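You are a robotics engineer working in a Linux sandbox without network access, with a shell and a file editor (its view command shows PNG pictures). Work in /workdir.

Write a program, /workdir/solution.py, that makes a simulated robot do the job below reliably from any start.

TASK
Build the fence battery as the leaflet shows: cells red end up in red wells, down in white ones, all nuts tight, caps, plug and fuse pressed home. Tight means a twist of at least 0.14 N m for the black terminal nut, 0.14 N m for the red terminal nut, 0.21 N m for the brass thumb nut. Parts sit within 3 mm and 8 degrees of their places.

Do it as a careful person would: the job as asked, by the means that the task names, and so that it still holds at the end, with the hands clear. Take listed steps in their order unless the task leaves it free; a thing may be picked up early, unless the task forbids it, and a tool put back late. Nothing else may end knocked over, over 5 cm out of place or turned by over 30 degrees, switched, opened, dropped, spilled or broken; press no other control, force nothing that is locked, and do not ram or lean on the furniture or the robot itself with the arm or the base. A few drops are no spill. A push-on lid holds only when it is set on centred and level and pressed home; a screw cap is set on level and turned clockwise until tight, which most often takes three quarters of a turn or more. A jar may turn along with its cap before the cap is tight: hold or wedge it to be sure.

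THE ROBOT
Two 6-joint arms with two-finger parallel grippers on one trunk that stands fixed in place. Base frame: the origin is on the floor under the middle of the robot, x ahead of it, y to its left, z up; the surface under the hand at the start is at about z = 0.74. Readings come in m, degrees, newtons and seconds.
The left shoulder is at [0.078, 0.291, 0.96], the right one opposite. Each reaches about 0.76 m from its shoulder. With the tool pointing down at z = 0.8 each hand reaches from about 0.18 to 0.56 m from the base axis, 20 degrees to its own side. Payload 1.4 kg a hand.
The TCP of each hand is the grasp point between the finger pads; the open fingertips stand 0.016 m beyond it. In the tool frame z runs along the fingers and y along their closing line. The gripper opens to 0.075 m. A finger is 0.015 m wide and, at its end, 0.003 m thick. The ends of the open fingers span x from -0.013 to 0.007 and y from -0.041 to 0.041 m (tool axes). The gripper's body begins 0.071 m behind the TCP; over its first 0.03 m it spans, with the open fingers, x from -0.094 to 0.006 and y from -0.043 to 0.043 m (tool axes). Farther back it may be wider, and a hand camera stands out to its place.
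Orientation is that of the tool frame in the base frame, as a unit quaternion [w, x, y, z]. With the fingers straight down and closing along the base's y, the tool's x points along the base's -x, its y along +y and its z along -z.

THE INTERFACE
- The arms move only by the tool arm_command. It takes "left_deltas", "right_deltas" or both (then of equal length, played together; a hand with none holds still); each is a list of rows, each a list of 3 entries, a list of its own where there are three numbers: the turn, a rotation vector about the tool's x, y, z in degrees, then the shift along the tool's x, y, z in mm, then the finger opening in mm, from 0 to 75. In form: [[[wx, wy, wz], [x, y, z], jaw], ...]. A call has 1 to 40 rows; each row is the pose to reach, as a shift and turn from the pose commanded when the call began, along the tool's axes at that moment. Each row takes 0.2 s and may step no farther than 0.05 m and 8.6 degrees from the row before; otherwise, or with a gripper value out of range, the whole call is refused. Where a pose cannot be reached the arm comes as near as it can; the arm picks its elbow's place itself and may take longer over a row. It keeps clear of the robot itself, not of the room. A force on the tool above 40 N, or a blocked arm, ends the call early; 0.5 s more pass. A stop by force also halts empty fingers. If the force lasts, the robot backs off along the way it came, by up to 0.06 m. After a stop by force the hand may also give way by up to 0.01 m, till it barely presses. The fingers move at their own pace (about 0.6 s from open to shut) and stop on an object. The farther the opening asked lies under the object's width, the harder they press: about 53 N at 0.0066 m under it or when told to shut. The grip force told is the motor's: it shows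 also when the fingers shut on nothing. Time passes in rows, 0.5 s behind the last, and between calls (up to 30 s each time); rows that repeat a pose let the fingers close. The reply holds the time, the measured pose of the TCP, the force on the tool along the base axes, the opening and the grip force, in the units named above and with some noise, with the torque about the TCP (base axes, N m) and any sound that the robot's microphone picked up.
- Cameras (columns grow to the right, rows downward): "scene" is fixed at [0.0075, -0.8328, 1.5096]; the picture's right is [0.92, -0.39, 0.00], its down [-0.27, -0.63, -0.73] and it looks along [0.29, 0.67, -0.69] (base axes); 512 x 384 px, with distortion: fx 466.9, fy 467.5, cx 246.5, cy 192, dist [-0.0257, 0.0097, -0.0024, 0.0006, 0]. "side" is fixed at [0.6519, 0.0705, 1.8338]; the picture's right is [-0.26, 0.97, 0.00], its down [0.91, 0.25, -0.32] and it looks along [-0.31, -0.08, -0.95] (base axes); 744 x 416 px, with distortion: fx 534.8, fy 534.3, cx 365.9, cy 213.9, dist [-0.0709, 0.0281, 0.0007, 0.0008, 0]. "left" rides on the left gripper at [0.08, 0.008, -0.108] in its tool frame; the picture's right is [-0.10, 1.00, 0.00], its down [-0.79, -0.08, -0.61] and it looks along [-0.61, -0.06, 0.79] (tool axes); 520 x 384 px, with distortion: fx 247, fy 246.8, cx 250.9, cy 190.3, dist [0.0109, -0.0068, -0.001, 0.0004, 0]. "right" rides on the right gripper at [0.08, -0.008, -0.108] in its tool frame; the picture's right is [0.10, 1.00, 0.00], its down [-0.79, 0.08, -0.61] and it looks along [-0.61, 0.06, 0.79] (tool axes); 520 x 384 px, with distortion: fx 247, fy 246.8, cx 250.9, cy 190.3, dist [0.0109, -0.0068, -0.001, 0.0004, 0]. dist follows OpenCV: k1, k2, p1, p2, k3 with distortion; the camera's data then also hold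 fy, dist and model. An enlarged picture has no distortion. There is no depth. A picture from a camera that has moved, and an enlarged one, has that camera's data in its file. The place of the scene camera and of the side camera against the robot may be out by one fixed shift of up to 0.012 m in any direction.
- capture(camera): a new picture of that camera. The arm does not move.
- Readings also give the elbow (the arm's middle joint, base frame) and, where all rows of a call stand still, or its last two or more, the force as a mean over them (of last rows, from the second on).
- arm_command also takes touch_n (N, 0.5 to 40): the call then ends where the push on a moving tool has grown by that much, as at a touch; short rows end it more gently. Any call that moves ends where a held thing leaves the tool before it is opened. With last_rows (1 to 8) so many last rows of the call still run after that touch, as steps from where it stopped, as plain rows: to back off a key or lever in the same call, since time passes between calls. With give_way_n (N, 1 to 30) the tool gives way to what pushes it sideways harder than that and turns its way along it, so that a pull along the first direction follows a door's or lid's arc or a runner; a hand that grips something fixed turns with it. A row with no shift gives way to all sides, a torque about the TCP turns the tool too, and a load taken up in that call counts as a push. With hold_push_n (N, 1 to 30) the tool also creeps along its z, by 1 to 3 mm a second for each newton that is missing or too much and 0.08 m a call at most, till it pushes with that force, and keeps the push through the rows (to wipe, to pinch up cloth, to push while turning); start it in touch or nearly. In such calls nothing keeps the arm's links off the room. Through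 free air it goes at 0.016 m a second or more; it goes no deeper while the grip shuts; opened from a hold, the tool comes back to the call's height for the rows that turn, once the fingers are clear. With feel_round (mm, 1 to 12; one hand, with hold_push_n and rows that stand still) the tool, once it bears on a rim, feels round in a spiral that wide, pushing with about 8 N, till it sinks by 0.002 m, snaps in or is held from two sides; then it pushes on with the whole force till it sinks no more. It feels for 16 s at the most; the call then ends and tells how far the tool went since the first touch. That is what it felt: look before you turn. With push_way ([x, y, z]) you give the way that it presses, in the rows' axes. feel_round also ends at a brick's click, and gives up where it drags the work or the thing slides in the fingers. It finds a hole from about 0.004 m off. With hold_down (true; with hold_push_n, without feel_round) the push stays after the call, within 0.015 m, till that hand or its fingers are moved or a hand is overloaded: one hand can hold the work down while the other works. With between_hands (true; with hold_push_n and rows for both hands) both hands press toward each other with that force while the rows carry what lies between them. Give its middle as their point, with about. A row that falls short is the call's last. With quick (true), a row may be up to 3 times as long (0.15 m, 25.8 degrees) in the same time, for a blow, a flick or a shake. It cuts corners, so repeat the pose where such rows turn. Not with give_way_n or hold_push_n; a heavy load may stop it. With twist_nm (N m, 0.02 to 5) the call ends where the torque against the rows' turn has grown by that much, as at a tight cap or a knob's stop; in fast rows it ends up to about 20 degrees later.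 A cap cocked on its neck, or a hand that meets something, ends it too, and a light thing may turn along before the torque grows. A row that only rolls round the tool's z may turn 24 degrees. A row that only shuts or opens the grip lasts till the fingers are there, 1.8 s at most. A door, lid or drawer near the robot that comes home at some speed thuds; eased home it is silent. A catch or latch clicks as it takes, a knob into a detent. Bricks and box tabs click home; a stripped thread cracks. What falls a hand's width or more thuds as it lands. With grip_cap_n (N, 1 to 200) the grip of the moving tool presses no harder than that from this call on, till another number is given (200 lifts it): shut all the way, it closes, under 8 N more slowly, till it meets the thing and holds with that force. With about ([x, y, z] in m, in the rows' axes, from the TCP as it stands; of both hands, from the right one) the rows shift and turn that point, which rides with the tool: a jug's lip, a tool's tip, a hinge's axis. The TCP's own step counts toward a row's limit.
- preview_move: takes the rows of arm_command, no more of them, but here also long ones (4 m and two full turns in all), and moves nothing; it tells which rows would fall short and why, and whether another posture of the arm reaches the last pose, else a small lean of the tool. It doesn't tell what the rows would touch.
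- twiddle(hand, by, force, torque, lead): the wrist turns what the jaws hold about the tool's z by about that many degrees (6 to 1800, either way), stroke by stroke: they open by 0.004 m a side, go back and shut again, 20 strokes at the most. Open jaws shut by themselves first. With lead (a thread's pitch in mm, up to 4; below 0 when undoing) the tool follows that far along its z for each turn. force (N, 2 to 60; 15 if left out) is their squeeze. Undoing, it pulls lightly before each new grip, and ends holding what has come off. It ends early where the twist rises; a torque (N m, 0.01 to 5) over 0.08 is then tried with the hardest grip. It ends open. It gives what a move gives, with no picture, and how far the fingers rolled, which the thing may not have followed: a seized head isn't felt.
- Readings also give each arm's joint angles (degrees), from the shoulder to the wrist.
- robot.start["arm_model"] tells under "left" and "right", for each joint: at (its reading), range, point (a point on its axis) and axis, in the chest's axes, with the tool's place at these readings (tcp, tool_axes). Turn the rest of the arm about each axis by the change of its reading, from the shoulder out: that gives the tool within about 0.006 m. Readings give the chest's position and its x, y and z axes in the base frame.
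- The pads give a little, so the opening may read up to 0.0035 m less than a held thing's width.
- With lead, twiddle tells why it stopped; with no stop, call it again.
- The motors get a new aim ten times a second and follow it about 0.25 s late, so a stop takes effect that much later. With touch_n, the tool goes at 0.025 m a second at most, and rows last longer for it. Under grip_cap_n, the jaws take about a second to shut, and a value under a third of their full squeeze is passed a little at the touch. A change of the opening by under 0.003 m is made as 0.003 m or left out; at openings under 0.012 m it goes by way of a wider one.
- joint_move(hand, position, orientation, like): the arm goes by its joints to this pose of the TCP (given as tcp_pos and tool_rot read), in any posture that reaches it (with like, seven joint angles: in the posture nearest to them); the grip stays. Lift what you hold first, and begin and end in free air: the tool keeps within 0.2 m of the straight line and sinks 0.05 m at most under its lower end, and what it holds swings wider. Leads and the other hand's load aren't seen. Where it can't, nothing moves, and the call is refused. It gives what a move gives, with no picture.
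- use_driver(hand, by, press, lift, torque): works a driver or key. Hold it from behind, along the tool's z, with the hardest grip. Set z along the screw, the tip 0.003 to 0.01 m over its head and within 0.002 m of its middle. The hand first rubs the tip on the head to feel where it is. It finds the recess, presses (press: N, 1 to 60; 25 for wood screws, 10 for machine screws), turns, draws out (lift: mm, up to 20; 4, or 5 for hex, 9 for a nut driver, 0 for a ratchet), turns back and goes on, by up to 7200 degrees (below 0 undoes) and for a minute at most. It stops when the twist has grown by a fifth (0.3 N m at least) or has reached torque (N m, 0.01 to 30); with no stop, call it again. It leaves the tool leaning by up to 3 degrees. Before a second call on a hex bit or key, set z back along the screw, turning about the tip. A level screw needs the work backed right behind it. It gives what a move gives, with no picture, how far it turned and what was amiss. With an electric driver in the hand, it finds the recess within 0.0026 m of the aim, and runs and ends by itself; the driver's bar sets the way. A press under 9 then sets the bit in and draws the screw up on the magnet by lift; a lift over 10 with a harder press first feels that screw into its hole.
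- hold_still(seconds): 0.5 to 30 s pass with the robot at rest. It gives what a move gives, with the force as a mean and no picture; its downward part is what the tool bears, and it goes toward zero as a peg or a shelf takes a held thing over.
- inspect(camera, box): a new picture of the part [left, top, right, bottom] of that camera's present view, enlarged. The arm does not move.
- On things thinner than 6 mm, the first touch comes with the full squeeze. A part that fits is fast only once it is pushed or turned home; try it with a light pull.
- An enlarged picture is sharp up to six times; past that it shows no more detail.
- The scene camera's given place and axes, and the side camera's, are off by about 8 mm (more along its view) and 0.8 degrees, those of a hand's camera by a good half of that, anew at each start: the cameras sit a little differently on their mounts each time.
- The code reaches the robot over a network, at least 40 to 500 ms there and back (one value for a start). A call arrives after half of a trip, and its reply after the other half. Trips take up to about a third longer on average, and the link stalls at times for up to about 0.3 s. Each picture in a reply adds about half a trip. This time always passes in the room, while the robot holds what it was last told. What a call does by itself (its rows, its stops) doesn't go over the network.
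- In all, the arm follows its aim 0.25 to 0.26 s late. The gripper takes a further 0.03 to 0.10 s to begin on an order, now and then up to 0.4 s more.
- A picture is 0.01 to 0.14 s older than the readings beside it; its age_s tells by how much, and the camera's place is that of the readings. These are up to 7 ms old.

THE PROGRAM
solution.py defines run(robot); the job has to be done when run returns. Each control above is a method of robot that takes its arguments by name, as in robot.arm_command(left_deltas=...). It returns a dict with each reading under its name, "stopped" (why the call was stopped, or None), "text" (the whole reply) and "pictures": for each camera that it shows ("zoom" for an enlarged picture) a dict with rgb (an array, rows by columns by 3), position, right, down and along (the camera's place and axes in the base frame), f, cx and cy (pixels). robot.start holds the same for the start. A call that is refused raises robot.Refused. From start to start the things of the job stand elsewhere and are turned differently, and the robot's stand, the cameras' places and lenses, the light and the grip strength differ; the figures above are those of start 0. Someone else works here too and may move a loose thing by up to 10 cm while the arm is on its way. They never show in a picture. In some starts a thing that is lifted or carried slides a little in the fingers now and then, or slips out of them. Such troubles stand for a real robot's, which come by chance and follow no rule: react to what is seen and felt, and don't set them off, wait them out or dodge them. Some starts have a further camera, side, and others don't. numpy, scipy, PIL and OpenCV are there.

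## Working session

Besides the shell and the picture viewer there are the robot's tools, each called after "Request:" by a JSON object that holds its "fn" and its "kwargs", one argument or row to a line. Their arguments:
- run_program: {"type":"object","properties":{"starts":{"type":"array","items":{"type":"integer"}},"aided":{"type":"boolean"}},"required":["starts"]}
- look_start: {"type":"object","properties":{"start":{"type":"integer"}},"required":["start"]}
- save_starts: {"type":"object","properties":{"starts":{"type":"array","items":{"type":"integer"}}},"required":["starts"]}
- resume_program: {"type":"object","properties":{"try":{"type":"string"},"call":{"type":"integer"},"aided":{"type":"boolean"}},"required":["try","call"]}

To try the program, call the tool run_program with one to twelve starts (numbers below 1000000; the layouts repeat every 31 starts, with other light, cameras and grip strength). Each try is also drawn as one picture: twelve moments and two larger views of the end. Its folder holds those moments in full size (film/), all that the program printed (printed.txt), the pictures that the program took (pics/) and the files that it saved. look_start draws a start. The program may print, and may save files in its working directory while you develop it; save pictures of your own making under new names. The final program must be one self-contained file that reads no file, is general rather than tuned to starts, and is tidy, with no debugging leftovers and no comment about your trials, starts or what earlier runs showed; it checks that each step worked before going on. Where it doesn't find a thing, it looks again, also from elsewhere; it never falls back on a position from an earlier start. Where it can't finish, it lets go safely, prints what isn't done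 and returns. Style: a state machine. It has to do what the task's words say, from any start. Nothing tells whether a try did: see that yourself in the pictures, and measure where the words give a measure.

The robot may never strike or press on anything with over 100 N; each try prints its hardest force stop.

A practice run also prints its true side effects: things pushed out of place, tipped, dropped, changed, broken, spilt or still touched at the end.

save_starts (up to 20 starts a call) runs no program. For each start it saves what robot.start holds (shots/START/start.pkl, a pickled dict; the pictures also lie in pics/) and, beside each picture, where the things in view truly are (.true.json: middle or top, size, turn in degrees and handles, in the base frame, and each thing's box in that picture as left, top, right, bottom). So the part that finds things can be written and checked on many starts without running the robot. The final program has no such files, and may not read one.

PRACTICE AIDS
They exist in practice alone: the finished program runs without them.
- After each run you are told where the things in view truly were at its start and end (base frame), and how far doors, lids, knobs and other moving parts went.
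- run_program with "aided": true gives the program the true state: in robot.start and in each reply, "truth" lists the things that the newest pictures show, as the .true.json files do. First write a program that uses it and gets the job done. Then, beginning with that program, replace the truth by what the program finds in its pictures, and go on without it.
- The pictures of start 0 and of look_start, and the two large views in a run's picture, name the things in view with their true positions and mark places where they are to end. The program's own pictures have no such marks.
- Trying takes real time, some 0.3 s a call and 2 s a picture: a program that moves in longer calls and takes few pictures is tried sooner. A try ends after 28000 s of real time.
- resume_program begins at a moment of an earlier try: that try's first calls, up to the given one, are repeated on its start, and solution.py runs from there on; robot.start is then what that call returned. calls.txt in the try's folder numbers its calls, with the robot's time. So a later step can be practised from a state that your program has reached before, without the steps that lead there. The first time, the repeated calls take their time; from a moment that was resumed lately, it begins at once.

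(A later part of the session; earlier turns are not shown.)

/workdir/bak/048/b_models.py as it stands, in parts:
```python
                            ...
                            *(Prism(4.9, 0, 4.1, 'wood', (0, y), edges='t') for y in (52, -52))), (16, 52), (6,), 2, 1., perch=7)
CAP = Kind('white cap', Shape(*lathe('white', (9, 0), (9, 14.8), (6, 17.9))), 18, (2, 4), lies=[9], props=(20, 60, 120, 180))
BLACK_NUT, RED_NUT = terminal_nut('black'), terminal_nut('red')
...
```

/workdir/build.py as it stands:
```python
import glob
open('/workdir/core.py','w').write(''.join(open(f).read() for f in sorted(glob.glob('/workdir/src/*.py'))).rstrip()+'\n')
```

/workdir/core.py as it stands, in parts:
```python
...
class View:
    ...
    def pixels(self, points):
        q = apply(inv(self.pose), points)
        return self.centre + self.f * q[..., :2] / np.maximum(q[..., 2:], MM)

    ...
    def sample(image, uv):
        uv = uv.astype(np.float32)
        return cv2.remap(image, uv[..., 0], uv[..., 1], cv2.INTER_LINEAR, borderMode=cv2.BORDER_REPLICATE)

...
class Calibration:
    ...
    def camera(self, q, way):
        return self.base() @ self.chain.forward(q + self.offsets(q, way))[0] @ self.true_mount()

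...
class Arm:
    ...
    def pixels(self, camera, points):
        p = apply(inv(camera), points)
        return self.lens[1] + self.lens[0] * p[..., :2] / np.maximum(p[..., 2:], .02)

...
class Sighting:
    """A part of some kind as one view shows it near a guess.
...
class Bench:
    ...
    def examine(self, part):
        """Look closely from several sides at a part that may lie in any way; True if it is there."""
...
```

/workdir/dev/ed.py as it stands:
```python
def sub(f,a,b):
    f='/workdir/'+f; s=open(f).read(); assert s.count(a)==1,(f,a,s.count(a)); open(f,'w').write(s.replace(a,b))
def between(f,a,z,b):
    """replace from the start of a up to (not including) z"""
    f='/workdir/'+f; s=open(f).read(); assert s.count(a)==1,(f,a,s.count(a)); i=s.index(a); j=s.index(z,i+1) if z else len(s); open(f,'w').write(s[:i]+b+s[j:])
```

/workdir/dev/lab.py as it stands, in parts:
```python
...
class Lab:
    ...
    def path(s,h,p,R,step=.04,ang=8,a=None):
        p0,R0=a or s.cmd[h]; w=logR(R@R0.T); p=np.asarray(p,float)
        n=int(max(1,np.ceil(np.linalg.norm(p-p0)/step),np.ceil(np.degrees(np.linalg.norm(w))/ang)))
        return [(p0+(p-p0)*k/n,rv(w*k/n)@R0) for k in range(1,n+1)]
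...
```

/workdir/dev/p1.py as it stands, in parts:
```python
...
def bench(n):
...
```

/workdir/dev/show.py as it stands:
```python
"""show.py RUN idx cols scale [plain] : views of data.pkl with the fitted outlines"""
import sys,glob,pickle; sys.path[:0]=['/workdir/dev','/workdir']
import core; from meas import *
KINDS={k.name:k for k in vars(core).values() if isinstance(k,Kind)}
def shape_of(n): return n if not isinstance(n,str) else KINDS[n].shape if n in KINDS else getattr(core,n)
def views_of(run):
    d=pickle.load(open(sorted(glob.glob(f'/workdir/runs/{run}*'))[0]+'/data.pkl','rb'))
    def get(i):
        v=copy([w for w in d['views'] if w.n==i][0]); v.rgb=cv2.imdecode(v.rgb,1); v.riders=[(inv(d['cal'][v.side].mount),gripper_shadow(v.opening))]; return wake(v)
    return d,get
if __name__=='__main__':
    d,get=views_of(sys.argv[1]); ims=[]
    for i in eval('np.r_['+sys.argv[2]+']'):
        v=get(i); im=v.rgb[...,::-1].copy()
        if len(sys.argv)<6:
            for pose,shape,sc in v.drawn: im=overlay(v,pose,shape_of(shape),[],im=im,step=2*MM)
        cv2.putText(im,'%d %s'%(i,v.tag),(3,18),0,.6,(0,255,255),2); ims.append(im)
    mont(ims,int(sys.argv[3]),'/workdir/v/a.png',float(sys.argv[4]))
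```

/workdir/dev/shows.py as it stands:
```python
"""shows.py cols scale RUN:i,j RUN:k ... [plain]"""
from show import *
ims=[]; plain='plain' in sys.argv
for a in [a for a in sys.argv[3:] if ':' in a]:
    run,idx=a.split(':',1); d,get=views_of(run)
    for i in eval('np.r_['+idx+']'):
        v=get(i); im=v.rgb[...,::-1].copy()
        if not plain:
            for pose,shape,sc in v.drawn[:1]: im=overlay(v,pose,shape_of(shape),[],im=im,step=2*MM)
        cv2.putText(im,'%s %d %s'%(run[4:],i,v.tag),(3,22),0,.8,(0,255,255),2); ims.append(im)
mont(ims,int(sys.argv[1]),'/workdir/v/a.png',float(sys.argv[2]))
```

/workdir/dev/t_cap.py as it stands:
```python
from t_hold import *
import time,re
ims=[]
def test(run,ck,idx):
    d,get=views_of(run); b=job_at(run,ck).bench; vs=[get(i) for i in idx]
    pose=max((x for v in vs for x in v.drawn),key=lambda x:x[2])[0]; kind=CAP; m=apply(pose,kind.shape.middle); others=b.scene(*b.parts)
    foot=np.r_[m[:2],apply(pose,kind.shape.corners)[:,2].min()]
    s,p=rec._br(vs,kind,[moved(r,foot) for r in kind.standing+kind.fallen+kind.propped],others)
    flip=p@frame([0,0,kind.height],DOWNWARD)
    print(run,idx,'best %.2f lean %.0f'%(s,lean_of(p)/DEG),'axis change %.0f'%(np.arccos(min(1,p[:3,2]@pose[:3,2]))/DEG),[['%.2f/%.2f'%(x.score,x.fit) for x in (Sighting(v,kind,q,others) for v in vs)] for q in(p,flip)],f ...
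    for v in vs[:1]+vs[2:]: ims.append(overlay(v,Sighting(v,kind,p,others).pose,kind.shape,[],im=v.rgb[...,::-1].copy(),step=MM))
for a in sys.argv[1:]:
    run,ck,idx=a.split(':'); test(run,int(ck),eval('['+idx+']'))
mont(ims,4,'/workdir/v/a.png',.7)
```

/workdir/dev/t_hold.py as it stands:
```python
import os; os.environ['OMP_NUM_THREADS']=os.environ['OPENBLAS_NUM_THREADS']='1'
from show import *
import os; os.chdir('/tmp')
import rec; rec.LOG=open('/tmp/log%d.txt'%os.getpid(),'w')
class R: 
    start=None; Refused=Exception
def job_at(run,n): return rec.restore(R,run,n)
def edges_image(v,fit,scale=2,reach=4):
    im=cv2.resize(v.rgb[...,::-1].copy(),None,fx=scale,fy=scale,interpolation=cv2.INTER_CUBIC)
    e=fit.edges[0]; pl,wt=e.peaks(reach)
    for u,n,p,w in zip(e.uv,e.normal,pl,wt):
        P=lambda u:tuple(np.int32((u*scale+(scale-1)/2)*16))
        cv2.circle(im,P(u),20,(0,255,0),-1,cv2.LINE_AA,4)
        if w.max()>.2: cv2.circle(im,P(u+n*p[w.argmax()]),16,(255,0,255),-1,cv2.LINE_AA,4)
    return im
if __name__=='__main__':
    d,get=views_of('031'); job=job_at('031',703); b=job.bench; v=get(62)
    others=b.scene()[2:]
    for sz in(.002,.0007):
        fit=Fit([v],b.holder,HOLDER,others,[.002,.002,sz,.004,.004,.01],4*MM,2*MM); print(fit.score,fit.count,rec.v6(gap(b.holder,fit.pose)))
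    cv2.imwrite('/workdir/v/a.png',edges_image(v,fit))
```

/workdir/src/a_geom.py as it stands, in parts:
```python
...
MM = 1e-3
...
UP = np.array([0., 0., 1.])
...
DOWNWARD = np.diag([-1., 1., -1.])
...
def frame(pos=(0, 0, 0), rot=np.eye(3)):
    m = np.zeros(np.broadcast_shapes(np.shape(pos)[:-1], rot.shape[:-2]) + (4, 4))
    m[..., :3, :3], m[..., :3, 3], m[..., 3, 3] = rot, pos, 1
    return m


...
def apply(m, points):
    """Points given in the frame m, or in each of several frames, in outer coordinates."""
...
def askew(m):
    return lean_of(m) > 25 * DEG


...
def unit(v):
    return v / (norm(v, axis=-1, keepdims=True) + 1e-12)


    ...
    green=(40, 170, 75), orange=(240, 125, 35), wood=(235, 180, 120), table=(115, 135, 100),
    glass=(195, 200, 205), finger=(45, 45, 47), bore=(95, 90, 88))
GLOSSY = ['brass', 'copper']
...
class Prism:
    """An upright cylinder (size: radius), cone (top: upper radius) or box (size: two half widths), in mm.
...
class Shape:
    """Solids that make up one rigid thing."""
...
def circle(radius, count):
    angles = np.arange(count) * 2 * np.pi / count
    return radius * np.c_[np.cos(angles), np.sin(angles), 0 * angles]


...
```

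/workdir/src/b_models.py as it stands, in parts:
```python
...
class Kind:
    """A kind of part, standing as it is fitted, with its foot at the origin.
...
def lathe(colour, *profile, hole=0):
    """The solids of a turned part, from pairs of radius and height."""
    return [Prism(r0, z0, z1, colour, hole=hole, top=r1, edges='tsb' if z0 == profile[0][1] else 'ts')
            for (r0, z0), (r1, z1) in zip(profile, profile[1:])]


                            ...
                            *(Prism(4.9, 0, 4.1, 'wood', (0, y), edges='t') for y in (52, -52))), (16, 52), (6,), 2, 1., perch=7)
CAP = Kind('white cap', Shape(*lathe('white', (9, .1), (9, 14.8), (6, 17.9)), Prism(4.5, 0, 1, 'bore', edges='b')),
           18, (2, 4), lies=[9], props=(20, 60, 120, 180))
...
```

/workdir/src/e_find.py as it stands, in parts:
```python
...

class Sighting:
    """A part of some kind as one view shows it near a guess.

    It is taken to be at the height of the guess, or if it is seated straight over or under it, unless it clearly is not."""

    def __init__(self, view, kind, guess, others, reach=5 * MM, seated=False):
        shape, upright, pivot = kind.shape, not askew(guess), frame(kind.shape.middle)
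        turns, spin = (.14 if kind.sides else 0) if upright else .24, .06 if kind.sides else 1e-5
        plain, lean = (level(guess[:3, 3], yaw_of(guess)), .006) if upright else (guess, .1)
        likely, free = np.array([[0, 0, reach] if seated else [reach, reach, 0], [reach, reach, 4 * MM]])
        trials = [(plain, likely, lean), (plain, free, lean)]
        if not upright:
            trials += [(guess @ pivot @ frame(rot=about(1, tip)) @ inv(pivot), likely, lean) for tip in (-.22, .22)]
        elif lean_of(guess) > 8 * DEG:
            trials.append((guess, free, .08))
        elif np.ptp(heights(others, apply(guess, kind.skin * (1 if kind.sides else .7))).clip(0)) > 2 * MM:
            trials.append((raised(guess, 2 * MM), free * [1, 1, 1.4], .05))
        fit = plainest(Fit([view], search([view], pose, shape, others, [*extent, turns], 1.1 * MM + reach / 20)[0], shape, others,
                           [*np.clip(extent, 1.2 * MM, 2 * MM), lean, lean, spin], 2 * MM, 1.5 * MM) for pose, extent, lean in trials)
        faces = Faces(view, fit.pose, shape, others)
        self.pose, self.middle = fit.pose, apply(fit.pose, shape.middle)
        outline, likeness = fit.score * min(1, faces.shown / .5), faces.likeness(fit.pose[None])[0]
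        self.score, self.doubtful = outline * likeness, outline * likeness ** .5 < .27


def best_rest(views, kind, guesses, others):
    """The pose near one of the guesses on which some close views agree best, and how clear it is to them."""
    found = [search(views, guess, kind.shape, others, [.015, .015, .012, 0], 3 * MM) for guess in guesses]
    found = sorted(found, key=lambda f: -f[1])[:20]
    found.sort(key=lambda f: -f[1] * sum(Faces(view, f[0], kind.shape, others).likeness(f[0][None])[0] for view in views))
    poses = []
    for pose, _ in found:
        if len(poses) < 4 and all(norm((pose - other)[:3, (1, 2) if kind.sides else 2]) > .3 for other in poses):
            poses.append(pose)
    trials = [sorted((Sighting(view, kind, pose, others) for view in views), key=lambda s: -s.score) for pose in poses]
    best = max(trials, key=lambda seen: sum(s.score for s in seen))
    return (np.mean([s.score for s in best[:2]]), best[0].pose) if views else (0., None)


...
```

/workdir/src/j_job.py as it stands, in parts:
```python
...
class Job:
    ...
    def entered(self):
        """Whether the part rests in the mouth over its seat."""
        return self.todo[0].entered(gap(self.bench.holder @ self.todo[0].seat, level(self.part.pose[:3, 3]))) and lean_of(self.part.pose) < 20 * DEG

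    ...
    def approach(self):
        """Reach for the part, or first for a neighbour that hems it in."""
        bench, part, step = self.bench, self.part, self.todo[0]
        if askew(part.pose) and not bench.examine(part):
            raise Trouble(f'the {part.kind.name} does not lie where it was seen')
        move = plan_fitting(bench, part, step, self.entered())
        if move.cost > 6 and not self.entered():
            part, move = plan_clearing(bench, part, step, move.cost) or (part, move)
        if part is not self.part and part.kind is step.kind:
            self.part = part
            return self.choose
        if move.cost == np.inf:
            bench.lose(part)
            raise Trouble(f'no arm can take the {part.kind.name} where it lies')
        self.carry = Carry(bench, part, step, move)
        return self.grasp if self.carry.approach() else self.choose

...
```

View /workdir/v/a.png

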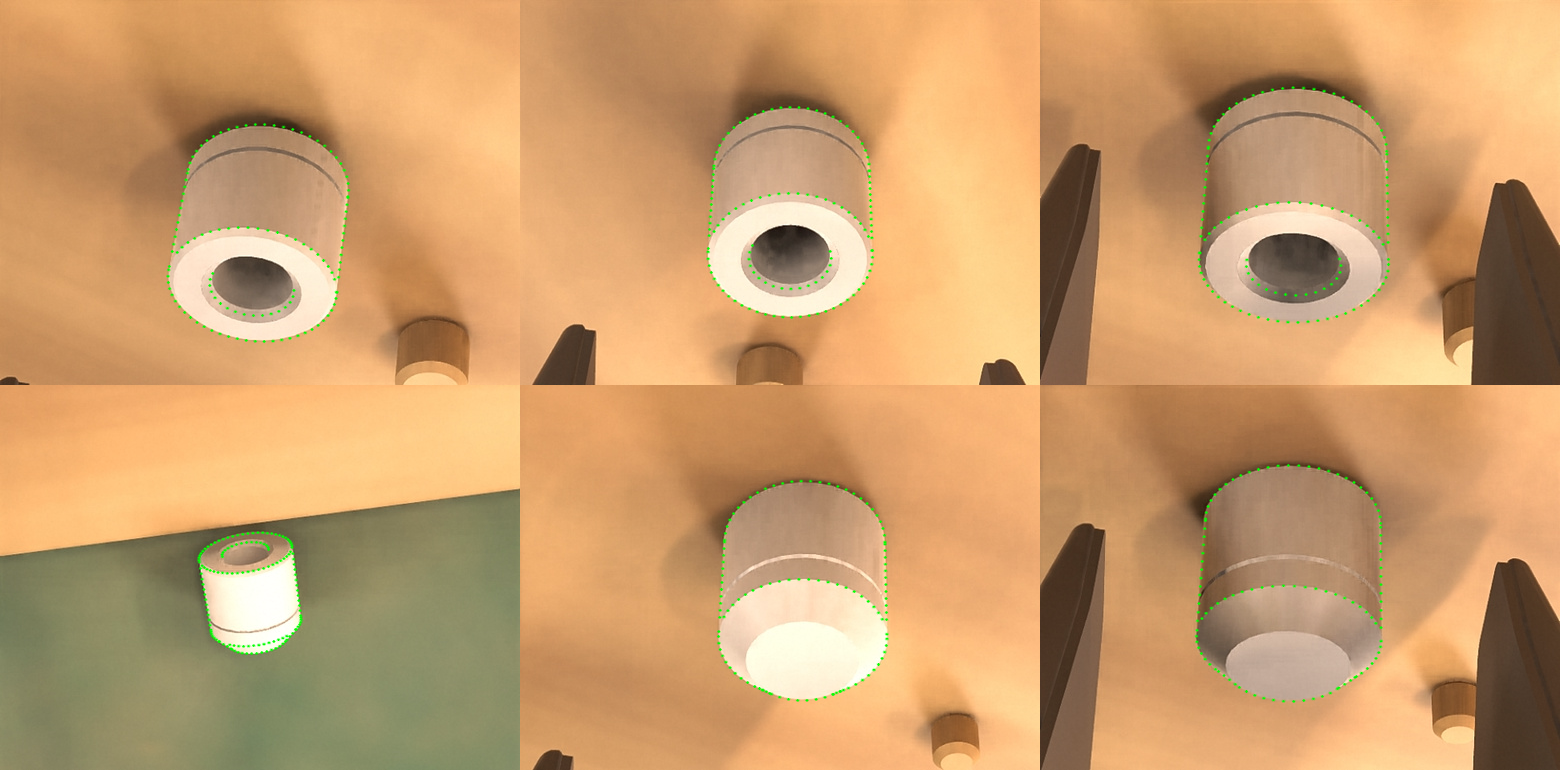

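```bash
cd /workdir/dev; python3 - <<'E'
from ed import *
sub('src/b_models.py',"Shape(*lathe('white', (9, .1), (9, 14.8), (6, 17.9)), Prism(4.5, 0, 1, 'bore', edges='b'))","Shape(*lathe('white', (8.8, .1), (9, 14.8), (6, 17.9)), Prism(5.2, 0, 1, 'bore', edges='b'))")
E
cd ..; python3 build.py; grep -n "TROUBLE\|EXAMINED\|  plan" runs/049_start34/log.txt | cut -c1-130 | awk '/TROUBLE|EXAM|cap/' ; cd dev; python3 shows.py 4 .7 049_start34:446,447,448,449,450,451,452,453,456,457,458,460
```

```text
89:TROUBLE the cell, red end up is not where it was seen
98:  EXAMINED [656. 301. 784.] lean 0 None
134:TROUBLE the cell, red end up does not lie where it was seen
142:  EXAMINED [654. 239. 784.] lean 0 None
187:  EXAMINED [659. 364. 784.] lean 0 None
284:TROUBLE the cell, red end down does not sit in its place
311:TROUBLE the cell, red end down does not lie where it was seen
319:  EXAMINED [591. 366. 784.] lean 0 None
355:TROUBLE the cell, red end down does not lie where it was seen
363:  EXAMINED [589. 303. 784.] lean 0 None
857:  plan white cap right final cost 2.1 tilt 30 open 38 rel 32 head -30>68 sweep 0 hold 7.5
901:  EXAMINED [ 478. -476.  749.] lean 179 None
905:  EXAMINED [ 478. -476.  749.] lean 179 None
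906:  plan white cap right via cost 12.6 tilt 36 open 38 rel 32 head -92>-114 sweep 0 hold 11.9
923:  EXAMINED [ 388. -439.  758.] lean 89 None
924:  plan white cap right via cost 1.0 tilt 34 open 38 rel 32 head -118>-40 sweep 0 hold 8.3
940:  plan white cap right final cost 1.0 tilt 20 open 38 rel 32 head -20>28 sweep 0 hold 6.4
```

View /workdir/v/a.png

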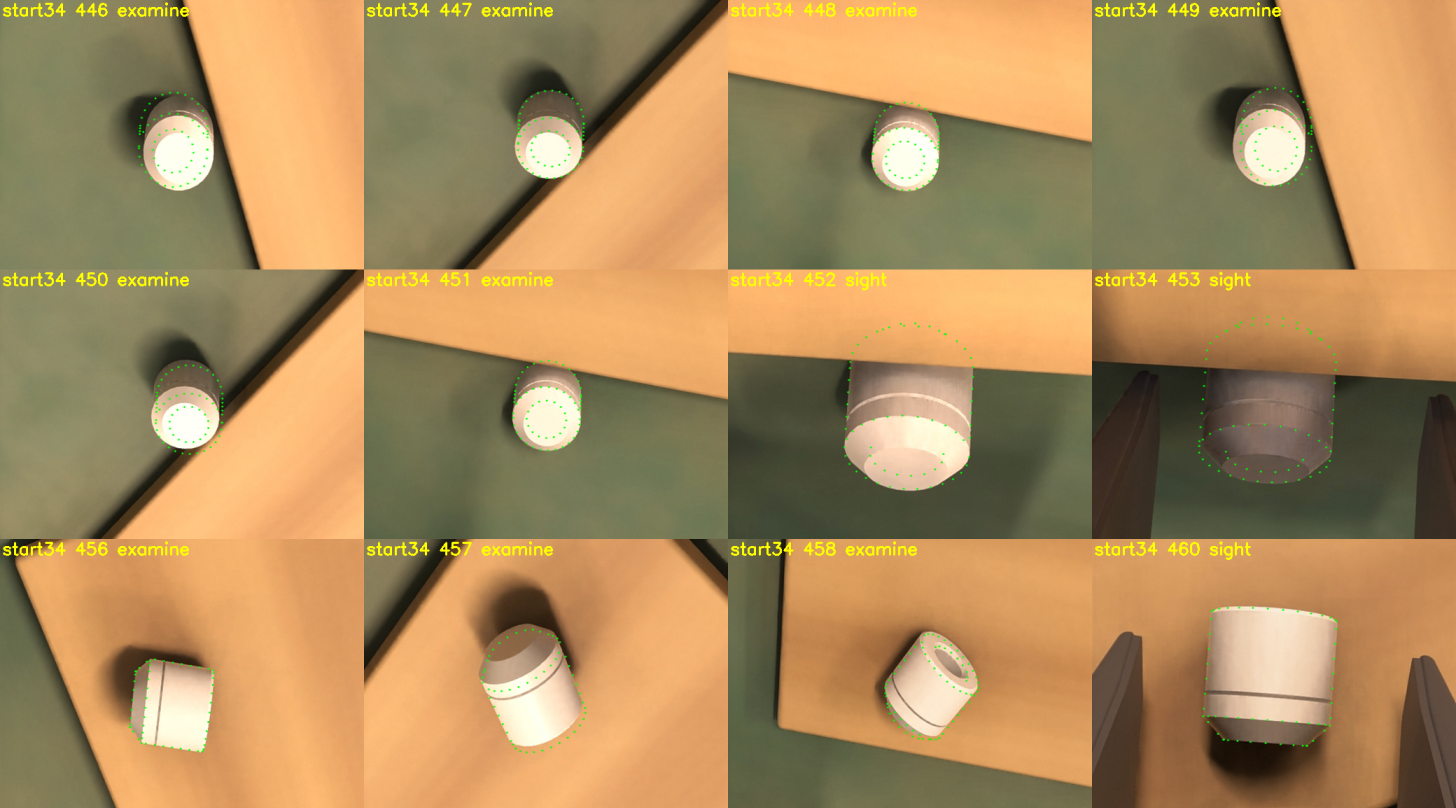

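```bash
cd /workdir; sed -n '84,100p;128,143p;176,188p;262,320p' runs/049_start34/log.txt | cut -c1-170; sed -n '886,906p' runs/049_start34/log.txt | cut -c1-170
```

```text
== choose cell, red end up call 145 t 295 cpu 48
== approach cell, red end up call 145 t 295 cpu 48
  plan cell, red end up left final cost 3.4 tilt 49 open 52 rel 46 head -10>-82 sweep 0 hold 54.9
  anchor left adrift False [ 0.3  0.1  0.1 -0.  -0.1  0. ] dt 1.0
  sight 64 0.00 (fit 0.07) [-3.3 -3.  -0.2 -2.4  4.1 -0.1]
TROUBLE the cell, red end up is not where it was seen
== recover cell, red end up call 148 t 302 cpu 48
  anchor left adrift False [-0.   0.1 -0.2 -0.   0.   0. ] dt 1.8
  glide [ 1.3 -0.9 -1.4 -0.1 -0.1 -0. ] F [-0.1 -0.1 -0.5]
== choose cell, red end up call 151 t 310 cpu 48
== search cell, red end up call 151 t 310 cpu 48
  locate cell, red end up scores 0.58 0.27 0.13 0.11 0.10 0.09 (array([144., 336.,   9.]), 1) (array([193., 218.,  23.]), 88) None
  locate cpu 6.9
  rest [72, 73, 74] 0.55 cpu 9.1
  EXAMINED [656. 301. 784.] lean 0 None
== choose cell, red end up call 171 t 347 cpu 65
== approach cell, red end up call 171 t 347 cpu 65
  holder 86 0.56 n533 [ 0.7  0.6  1.2 -0.  -0.2 -0. ]
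  sight 87 0.70 (fit 0.80) [-0.   0.2  1.2 -0.2 -0.4  0. ]
  RESTING [-0.   0.2 -1.  -0.1  0.1  0.4]
== choose cell, red end up call 200 t 417 cpu 67
== approach cell, red end up call 200 t 417 cpu 67
  rest [88, 89, 90] 0.24 cpu 10.0
TROUBLE the cell, red end up does not lie where it was seen
== recover cell, red end up call 206 t 428 cpu 78
== choose cell, red end up call 206 t 428 cpu 78
== search cell, red end up call 206 t 428 cpu 78
  anchor left adrift False [ 0.2  0.3  1.9 -0.  -0.2 -0.1] dt 11.4
  locate cell, red end up scores 0.78 0.25 0.25 0.16 0.09 0.08 (array([143., 273.,   9.]), 0) None
  locate cpu 6.6
  rest [98, 99, 100] 0.62 cpu 8.4
  EXAMINED [654. 239. 784.] lean 0 None
== choose cell, red end up call 227 t 475 cpu 93
== search cell, red end up call 258 t 547 cpu 96
  locate cell, red end up scores 0.04 0.03 None
  locate cpu 0.8
  locate cell, red end up scores 0.29 0.13 0.09 0.08 None
  locate cpu 6.2
  anchor right adrift False [ 5.  -4.1  4.  -0.  -1.1  2.1] dt 497.0
  locate cell, red end up scores  None
  locate cpu 0.6
  locate cell, red end up scores 0.52 0.06 0.03 (array([145., 397.,   9.]), 0)
  locate cpu 6.2
  rest [169, 170, 171] 0.57 cpu 8.4
  EXAMINED [659. 364. 784.] lean 0 None
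== choose cell, red end up call 376 t 748 cpu 122
  inhand 200 0.58 0.76 n208 [ 0.6 -0.3  0.1  0.2  0.2 -0.2] y -0.3 open 30.7 slant 40
== onward cell, red end down call 445 t 905 cpu 127
== insert cell, red end down call 445 t 905 cpu 127
  holder 201 0.67 n220 [ 2.9  1.2  1.  -0.1 -0.1  0.2]
  inhand 202 0.67 0.72 n199 [ 1.   0.1 -1.7 -0.   0.4  0. ] y -0.3 open 30.7 slant 40
  AIM [-3.9 -1.3 44.7  0.1  0.2 -0.4] F [ 2.2 -1.7 -1. ]
  holder 203 0.63 n190 [-1.2 -1.4  1.1 -0.2 -0.1 -0.4]
  inhand 204 0.63 0.73 n118 [-0.   0.2  0.2 -0.2  0.1  0.2] y -0.1 open 30.7 slant 41
  AIM [ 3.1  0.5 30.   0.1 -0.8  0.4] F [-2.2  1.8 -2. ]
  holder 205 0.58 n230 [-1.  -0.2  1.5 -0.3 -0.1 -0. ]
  inhand 206 0.64 0.65 n68 [-0.2  0.   0.2 -0.  -0.1  0. ] y -0.1 open 30.7 slant 40
  AIM [0.8 0.3 9.1 0.3 0.  0.2] F [-1.7  1.6 -2.6]
== seat cell, red end down call 457 t 930 cpu 128
  holder 207 0.54 n266 [-0.7 -0.2  0.8 -0.2  0.1 -0.1]
  inhand 208 0.65 0.83 n23 [-5.7  0.3  7.3 -0.1 -0.1  0. ] y 0.2 open 30.7 slant 40
  AIM [ 6.6 -6.9 -2.9 -0.1 -0.3  0.1] F [-1.1  1.6  0.7]
== release cell, red end down call 460 t 936 cpu 128
  glide [-0.4 -0.1 -1.6 -0.  -0.  -0.1] F [-0.4 -0.1  0. ]
== check cell, red end down call 463 t 945 cpu 128
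  holder 209 0.60 n204 [ 0.8 -0.1  1.4 -0.2 -0.1 -0. ]
  sight 210 0.37 (fit 0.64) [-1.3  2.  -0.1  0.4  0.3  0. ]
  RESTING [ 4.5 -4.7 -3.6  0.2  0.1  0.2]
TROUBLE the cell, red end down does not sit in its place
== recover cell, red end down call 465 t 945 cpu 129
  anchor left adrift False [ 0.3  0.2  0.1 -0.  -0.   0. ] dt 2.7
  glide [ 0.9 -0.8  3.3 -0.3 -0.3  0. ] F [-1.3  1.6 -1.1]
== choose cell, red end down call 468 t 953 cpu 129
== approach cell, red end down call 468 t 953 cpu 129
  plan cell, red end down right final cost 1.4 tilt 25 open 52 rel 46 head -42>-52 sweep 0 hold 53.0
  anchor right adrift False [ 0.2 -0.  -0.8 -0.3 -0.6  0.2] dt 282.1
  anchor right adrift False [-0.  -0.1  0.1  0.  -0.  -0. ] dt 1.2
  sight 211 0.34 (fit 0.73) [-4.4  1.6  1.1 -0.2  0.2  0. ]
== grasp cell, red end down call 473 t 966 cpu 129
  glide [ 2.6  1.   4.9  0.3 -0.7  0. ] F [-0.9 -1.8 -0.5]
  sight 212 0.24 (fit 0.67) [-0.5 -1.3 -0.1 -0.2 -0.1  0. ]
  shut 31.2 59N [-0.1 -0.1  0.1 -0.   0.  -0. ]
== seat cell, red end down call 483 t 997 cpu 129
  holder 213 0.62 n372 [-1.3 -0.3  0.  -0.2  0.2  0.3]
  inhand 214 0.69 0.57 n74 [-0.5 -0.5  0.3  0.5 -0.1 -0.2] y -0.5 open 30.9 slant 25
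  AIM [ 0.8 -1.  -1.4 -0.3  0.3 -0.3] F [-0.2 -1.8  0.6]
== release cell, red end down call 486 t 1001 cpu 130
  glide [ 0.4 -0.1  1.5  0.1 -0.2 -0.1] F [-0.9 -0.5  0.2]
== check cell, red end down call 489 t 1009 cpu 130
  holder 215 0.70 n352 [ 0.2 -0.4  0.3 -0.2  0.1  0.2]
  sight 216 0.38 (fit 0.62) [ 0.2 -0.4  0.3  0.4 -0.4  0. ]
  RESTING [ 0.2 -0.4 -1.4  0.2 -0.  -0.6]
== choose cell, red end down call 491 t 1009 cpu 130
== approach cell, red end down call 491 t 1009 cpu 130
  rest [217, 218, 219] 0.01 cpu 8.4
TROUBLE the cell, red end down does not lie where it was seen
== recover cell, red end down call 498 t 1026 cpu 139
== choose cell, red end down call 498 t 1026 cpu 139
== search cell, red end down call 498 t 1026 cpu 139
  anchor left adrift False [-0.3  0.1 -0.2 -0.   0.1 -0.1] dt 9.9
  locate cell, red end down scores 0.42 0.40 0.11 (array([ 80., 399.,   9.]), 1) (array([189., 449.,  21.]), 73)
  locate cpu 3.5
  rest [227, 228, 229] 0.46 cpu 7.4
  EXAMINED [591. 366. 784.] lean 0 None
== choose cell, red end down call 519 t 1069 cpu 150
  inhand 436 0.77 0.76 n43 [-0.2 -0.   0.2 -0.  -0.1  0. ] y 0.2 open 16.6 slant 29
  AIM [ 0.9  0.9 -1.1  0.6  0.2 -0. ] F [-3.1 -3.8  0.7]
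  anchor right adrift False [ 0.7  0.   1.7  0.1 -0.2 -0. ] dt 2.6
  PULL True [(array([0.2, 1.3, 2.7]), array([ 1. , -1.5, -0.7])), (array([1.2, 0.9, 3.8]), array([4.5, 2.1, 0.9])), (array([0.1, 1.1, 2.8]), array([ 0.8, -1. , -0.3]))]
== release white cap call 1061 t 2386 cpu 209
  glide [ 0.  -0.1  1.5  0.1 -0.2 -0.1] F [-2.6 -1.  -0.9]
== check white cap call 1064 t 2393 cpu 209
  holder 437 0.80 n211 [ 1.3  0.9  0.3  0.2 -0.2 -0. ]
  sight 438 0.23 (fit 0.73) [ 0.7  0.3 -0.5 -0.7  0.1  0. ]
  RESTING [ 0.7  0.3 -0.3 -0.   0.1  0. ]
== choose white cap call 1066 t 2393 cpu 209
== search white cap call 1066 t 2393 cpu 209
  locate white cap scores 0.57 0.24 0.16 (array([  -7., -448.,    0.]), 0)
  locate cpu 1.1
  rest [446, 447, 448] 0.48 cpu 1.9
  EXAMINED [ 478. -476.  749.] lean 179 None
== choose white cap call 1086 t 2427 cpu 213
== approach white cap call 1086 t 2427 cpu 213
  rest [449, 450, 451] 0.46 cpu 2.2
  EXAMINED [ 478. -476.  749.] lean 179 None
  plan white cap right via cost 12.6 tilt 36 open 38 rel 32 head -92>-114 sweep 0 hold 11.9
```

```bash
cd /workdir/dev; cat > /tmp/h.py <<'E'
from t_hold import *
def hollow(view,pose):
    foot=(view.pose[:3,3]-pose[:3,3])@pose[:3,2]<CAP.height/2
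    end=pose@frame(CAP.height*UP*(not foot))
    rim,middle=(view.sample(view.tones,view.pixels(apply(end,circle(r,16)))[None])[0].mean(-1) for r in(6.7*MM,2*MM))
    return foot,np.percentile(rim,20)-np.median(middle),abs(unit(view.pose[:3,3]-end[:3,3])@pose[:3,2])
for run in sorted(glob.glob('/workdir/runs/0[34]*_start*')):
    if not os.path.exists(run+'/data.pkl') or run.split('/')[-1]<'038': continue
    d,get=views_of(run.split('/')[-1]); out=[]
    for w in d['views']:
        if w.tag in('sight','examine') and w.drawn and w.drawn[0][1]=='white cap':
            v=get(w.n); p=max(w.drawn,key=lambda x:x[2])[0]
            if w.tag=='examine': p=Sighting(v,CAP,p,[TABLE]).pose
            f,h,c=hollow(v,p); out.append('%d%s:%.2f%s'%(w.n,'F' if f else '',h,'(%.1f)'%c if c<.5 else ''))
    if out: print(run[14:],*out)
E
python3 - < /tmp/h.py | cut -c1-330
```

```text
038_start1 277:-0.13 278:-0.21 287:-0.15 288:-0.06 301:-0.04 302:-0.13 303:0.03 316:-0.00
038_start13 300:-0.10 301:0.04 314:-0.16 315:-0.13 316:-0.15 329:-0.12
038_start15 280:-0.12 281:-0.18 294:-0.04 295:-0.27 296:-0.19 309:-0.11
038_start16 290:-0.17 291:-0.13 304:-0.09 305:-0.12 306:-0.11 319:-0.12
038_start2 630:-0.02 638:-0.06 639:-0.08(0.4) 652:-0.04 653:-0.10 654:-0.09(0.5) 667:-0.16
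038_start20 288:-0.31 289:-0.30 302:-0.17 303:-0.12 304:-0.11 317:-0.15
038_start21 312:-0.08 313:-0.06 326:-0.06 327:-0.09 328:-0.14 341:-0.10
038_start23 322:-0.11 323:-0.07(0.5) 336:-0.11 337:-0.12 338:-0.14(0.5) 351:-0.14
038_start4 308:-0.21 309:-0.16(0.4) 322:-0.15 323:-0.38 324:-0.29 337:-0.13
038_start8 303:-0.09 304:-0.10 317:-0.11 318:-0.29 319:-0.26 332:-0.05
042_start12 122:-0.13 123:-0.09 132:-0.02 140:-0.14 141:-0.14 144:-0.10 145:-0.14 154:-0.10 155:-0.15
042_start14 128:-0.22 129:-0.18 138:-0.11 139:-0.12 142:-0.32 143:-0.24 152:-0.15 153:-0.12
042_start3 121:-0.12 122:-0.38(0.4) 131:-0.16 132:-0.12(0.4) 135:-0.38 136:-0.15 145:-0.39 146:-0.22
042_start5 189:-0.13 190:-0.11 199:-0.07 200:-0.20 203:-0.09 204:-0.21 213:-0.51 221:-0.26(0.3) 222:-0.16(0.2) 223:-0.22(0.3) 224:-0.32(0.4) 225:-0.34(0.5) 228:-0.18(0.0) 229:-0.33(0.3) 230F:-0.04(0.2) 231:-0.11(0.0) 232:-0.18(0.0) 235:-0.12
049_start31 295:-0.10 296:-0.13 309:-0.11 310:-0.09 311:-0.20 324:-0.18
049_start34 424:-0.15 425:-0.19(0.4) 438:-0.12 446F:-0.11 447F:-0.14 448F:-0.02 449F:-0.11 450F:-0.13 451F:-0.03 452F:-0.04 453F:-0.04(0.4) 456:-0.19(0.0) 457:-0.35(0.4) 458F:0.06(0.4) 459:-0.20(0.0) 460:-0.19(0.0) 463:-0.15 464:-0.11 477:-0.18
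049_start36 269:-0.19 270:-0.34(0.5) 283:-0.13 284:-0.31 285:-0.26 298:-0.16
049_start40 282:-0.12 283:-0.10 296:-0.10 297:-0.16(0.1) 298F:-0.13(0.1) 299:-0.23(0.3) 300:-0.01 301:0.10 304:-0.04 305:0.12 482:0.02 483:-0.23
049_start48 284:-0.13 285:-0.03 298:-0.07 299:-0.10 300:-0.13 313:-0.08
049_start50 319:-0.09 320:-0.10 333:-0.15 334:-0.09 335:-0.18 348:-0.12
049_start53 306:-0.11 307:-0.12 320:-0.07 321:-0.31 322:-0.13 335:-0.05
049_start55 320:-0.11 321:-0.12(0.5) 334:-0.11 335:-0.05 336:-0.21 349:-0.09
049_start56 284:-0.12 285:-0.15 298:-0.04 299:-0.10 300:-0.15 313:-0.07
```

```bash
cd /workdir/dev; python3 - <<'E'
from ed import *
sub('src/a_geom.py',", bore=(95, 90, 88))",")")
sub('src/b_models.py',"CAP = Kind('white cap', Shape(*lathe('white', (8.8, .1), (9, 14.8), (6, 17.9)), Prism(5.2, 0, 1, 'bore', edges='b')),\n           18, (2, 4)","CAP = Kind('white cap', Shape(*lathe('white', (9, 0), (9, 14.8), (6, 17.9))), 18, (2, 4)")
sub('src/e_find.py',"""class Sighting:
""",'''def bore_shown(view, pose):
    """Whether the foot of a cap is darker inside than all round (1) or not (-1); 0 if it is turned away from the camera."""
    rim, middle = (view.sample(view.tones, view.pixels(apply(pose, circle(radius, 16)))[None]).mean(-1) for radius in (6.7 * MM, 2 * MM))
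    facing = unit(pose[:3, 3] - view.pose[:3, 3]) @ pose[:3, 2]
    return np.clip(np.nan_to_num(np.percentile(rim, 20) - np.median(middle)) / .04, -1, 1) * np.clip(5 * facing - 1.25, 0, 1)


class Sighting:
''')
sub('src/e_find.py',"""        self.score, self.doubtful = outline * likeness, outline * likeness ** .5 < .27
""","""        self.score, self.doubtful = outline * likeness, outline * likeness ** .5 < .27
        if kind is CAP:
            self.score *= 1 + .6 * bore_shown(view, fit.pose)
""")
sub('src/e_find.py',"""    trials = [sorted((Sighting(view, kind, pose, others) for view in views), key=lambda s: -s.score) for pose in poses]
    best = max(trials, key=lambda seen: sum(s.score for s in seen))
""","""
    def clearest(poses, *so_far):
        trials = [sorted((Sighting(view, kind, pose, others) for view in views), key=lambda s: -s.score) for pose in poses]
        return max(*so_far, *trials, key=lambda seen: sum(s.score for s in seen)) if len(trials + list(so_far)) > 1 else trials[0]

    best = clearest(poses)
""")
between('src/e_find.py',"\n    def clearest(","    return (np.mean","""
    def sightings(pose):
        return sorted((Sighting(view, kind, pose, others) for view in views), key=lambda s: -s.score)

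    def clearness(seen):
        return sum(s.score for s in seen)

    best = max(map(sightings, poses), key=clearness)
    best = max(best, sightings(best[0].pose @ frame(kind.height * UP, DOWNWARD)), key=clearness)
""")
sub('src/e_find.py',"    return (np.mean([s.score for s in best[:2]]), best[0].pose) if views else (0., None)","    return np.mean([s.score for s in best[:2]]), best[0].pose")
sub('src/e_find.py',"""    \"\"\"The pose near one of the guesses on which some close views agree best, and how clear it is to them.\"\"\"
""","""    \"\"\"The pose near one of the guesses, or that pose end for end, on which some close views agree best, and how clear it is to them.\"\"\"
    if not views:
        return 0., None
""")
sub('src/j_job.py',"""        if askew(part.pose) and not bench.examine(part):
""","""        in_doubt = askew(part.pose) or self.troubles > 2 and part.kind.fallen and not self.entered()
        if in_doubt and not bench.examine(part):
""")
E
cd ..; python3 build.py; cd dev; python3 t_cap.py 049_start40:715:297,298,299 049_start40:715:304 049_start40:715:305 049_start40:715:482 049_start40:715:483 049_start40:715:282 049_start40:715:283 049_start34:1066:446,447,448 049_start34:1066:449,450,451 049_start34:1066:456,457,458 042_start5:111:221,222,223 2>&1 | tail -12; ls ../runs/042_start5/ck* | head -3; grep -n "rest \[" ../runs/042_start5/log.txt
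```

```text
    run,ck,idx=a.split(':'); test(run,int(ck),eval('['+idx+']'))
                             ~~~~^^^^^^^^^^^^^^^^^^^^^^^^^^^^^^^
  File "/workdir/dev/t_cap.py", line 5, in test
    d,get=views_of(run); b=job_at(run,ck).bench; vs=[get(i) for i in idx]
                           ~~~~~~^^^^^^^^
  File "/workdir/dev/t_hold.py", line 7, in job_at
    def job_at(run,n): return rec.restore(R,run,n)
                              ~~~~~~~~~~~^^^^^^^^^
  File "/workdir/dev/rec.py", line 135, in restore
    job=U(open(sorted(glob.glob(f'/workdir/runs/{run}*'))[0]+'/ck_%d.pkl'%n,'rb')).load(); job.refused=robot.Refused; job.state=getattr(job,job.state,None)
          ~~~~^^^^^^^^^^^^^^^^^^^^^^^^^^^^^^^^^^^^^^^^^^^^^^^^^^^^^^^^^^^^^^^^^^^
FileNotFoundError: [Errno 2] No such file or directory: '/workdir/runs/042_start5/ck_111.pkl'
../runs/042_start5/ck_0.pkl
../runs/042_start5/ck_101.pkl
../runs/042_start5/ck_139.pkl
```

```bash
cd /workdir; ls; wc -l src/*.py; df -h . | tail -1; cd dev; cat t_cap.py
```

```text
__pycache__
bak
build.py
core.py
dev
pics
runs
sheet.py
sheet2.py
shots
showtruth.py
solution.py
src
start0
v
   295 src/a_geom.py
   166 src/b_models.py
   203 src/c_vision.py
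   366 src/d_arm.py
   154 src/e_find.py
   342 src/g_bench.py
   215 src/h_plan.py
   332 src/i_work.py
   209 src/j_job.py
  2282 total
/dev/vda        252G   13G   70G  15% /
from t_hold import *
import time,re
ims=[]
def test(run,ck,idx):
    d,get=views_of(run); b=job_at(run,ck).bench; vs=[get(i) for i in idx]
    pose=max((x for v in vs for x in v.drawn),key=lambda x:x[2])[0]; kind=CAP; m=apply(pose,kind.shape.middle); others=b.scene(*b.parts)
    foot=np.r_[m[:2],apply(pose,kind.shape.corners)[:,2].min()]
    s,p=rec._br(vs,kind,[moved(r,foot) for r in kind.standing+kind.fallen+kind.propped],others)
    flip=p@frame([0,0,kind.height],DOWNWARD)
    print(run,idx,'best %.2f lean %.0f'%(s,lean_of(p)/DEG),'axis change %.0f'%(np.arccos(min(1,p[:3,2]@pose[:3,2]))/DEG),[['%.2f/%.2f'%(x.score,x.fit) for x in (Sighting(v,kind,q,others) for v in vs)] for q in(p,flip)],flush=True)
    for v in vs[:1]+vs[2:]: ims.append(overlay(v,Sighting(v,kind,p,others).pose,kind.shape,[],im=v.rgb[...,::-1].copy(),step=MM))
for a in sys.argv[1:]:
    run,ck,idx=a.split(':'); test(run,int(ck),eval('['+idx+']'))
mont(ims,4,'/workdir/v/a.png',.7)
```

```bash
cd /workdir; python3 build.py; cd dev; timeout 560 python3 t_cap.py 049_start40:715:297,298,299 049_start40:715:304 049_start40:715:305 049_start40:715:482 049_start40:715:483 049_start40:715:282 049_start40:715:283 049_start34:1066:446,447,448 049_start34:1066:449,450,451 049_start34:1066:456,457,458 2>&1 | tail -40
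```

```text
049_start40 [297, 298, 299] best 0.52 lean 88 axis change 179 [['0.54/0.62', '0.48/0.46', '0.27/0.67'], ['0.38/0.33', '0.24/0.43', '0.31/0.48']]
049_start40 [304] best 0.14 lean 79 axis change 80 [['0.11/0.39'], ['0.14/0.43']]
049_start40 [305] best 0.21 lean 55 axis change 55 [['0.21/0.44'], ['0.07/0.36']]
049_start40 [482] best 0.16 lean 65 axis change 65 [['0.16/0.34'], ['0.06/0.31']]
049_start40 [483] best 0.38 lean 126 axis change 126 [['0.42/0.30'], ['0.27/0.32']]
049_start40 [282] best 0.32 lean 0 axis change 0 [['0.32/0.71'], ['0.14/0.73']]
049_start40 [283] best 0.14 lean 109 axis change 109 [['0.16/0.23'], ['0.06/0.31']]
049_start34 [446, 447, 448] best 0.47 lean 0 axis change 179 [['0.45/0.79', '0.33/0.76', '0.48/0.80'], ['0.18/0.80', '0.13/0.75', '0.31/0.81']]
049_start34 [449, 450, 451] best 0.44 lean 0 axis change 179 [['0.43/0.78', '0.32/0.77', '0.46/0.80'], ['0.16/0.76', '0.13/0.74', '0.23/0.77']]
049_start34 [456, 457, 458] best 0.48 lean 91 axis change 2 [['0.42/0.75', '0.36/0.75', '0.54/0.52'], ['0.25/0.46', '0.13/0.33', '0.25/0.45']]
```

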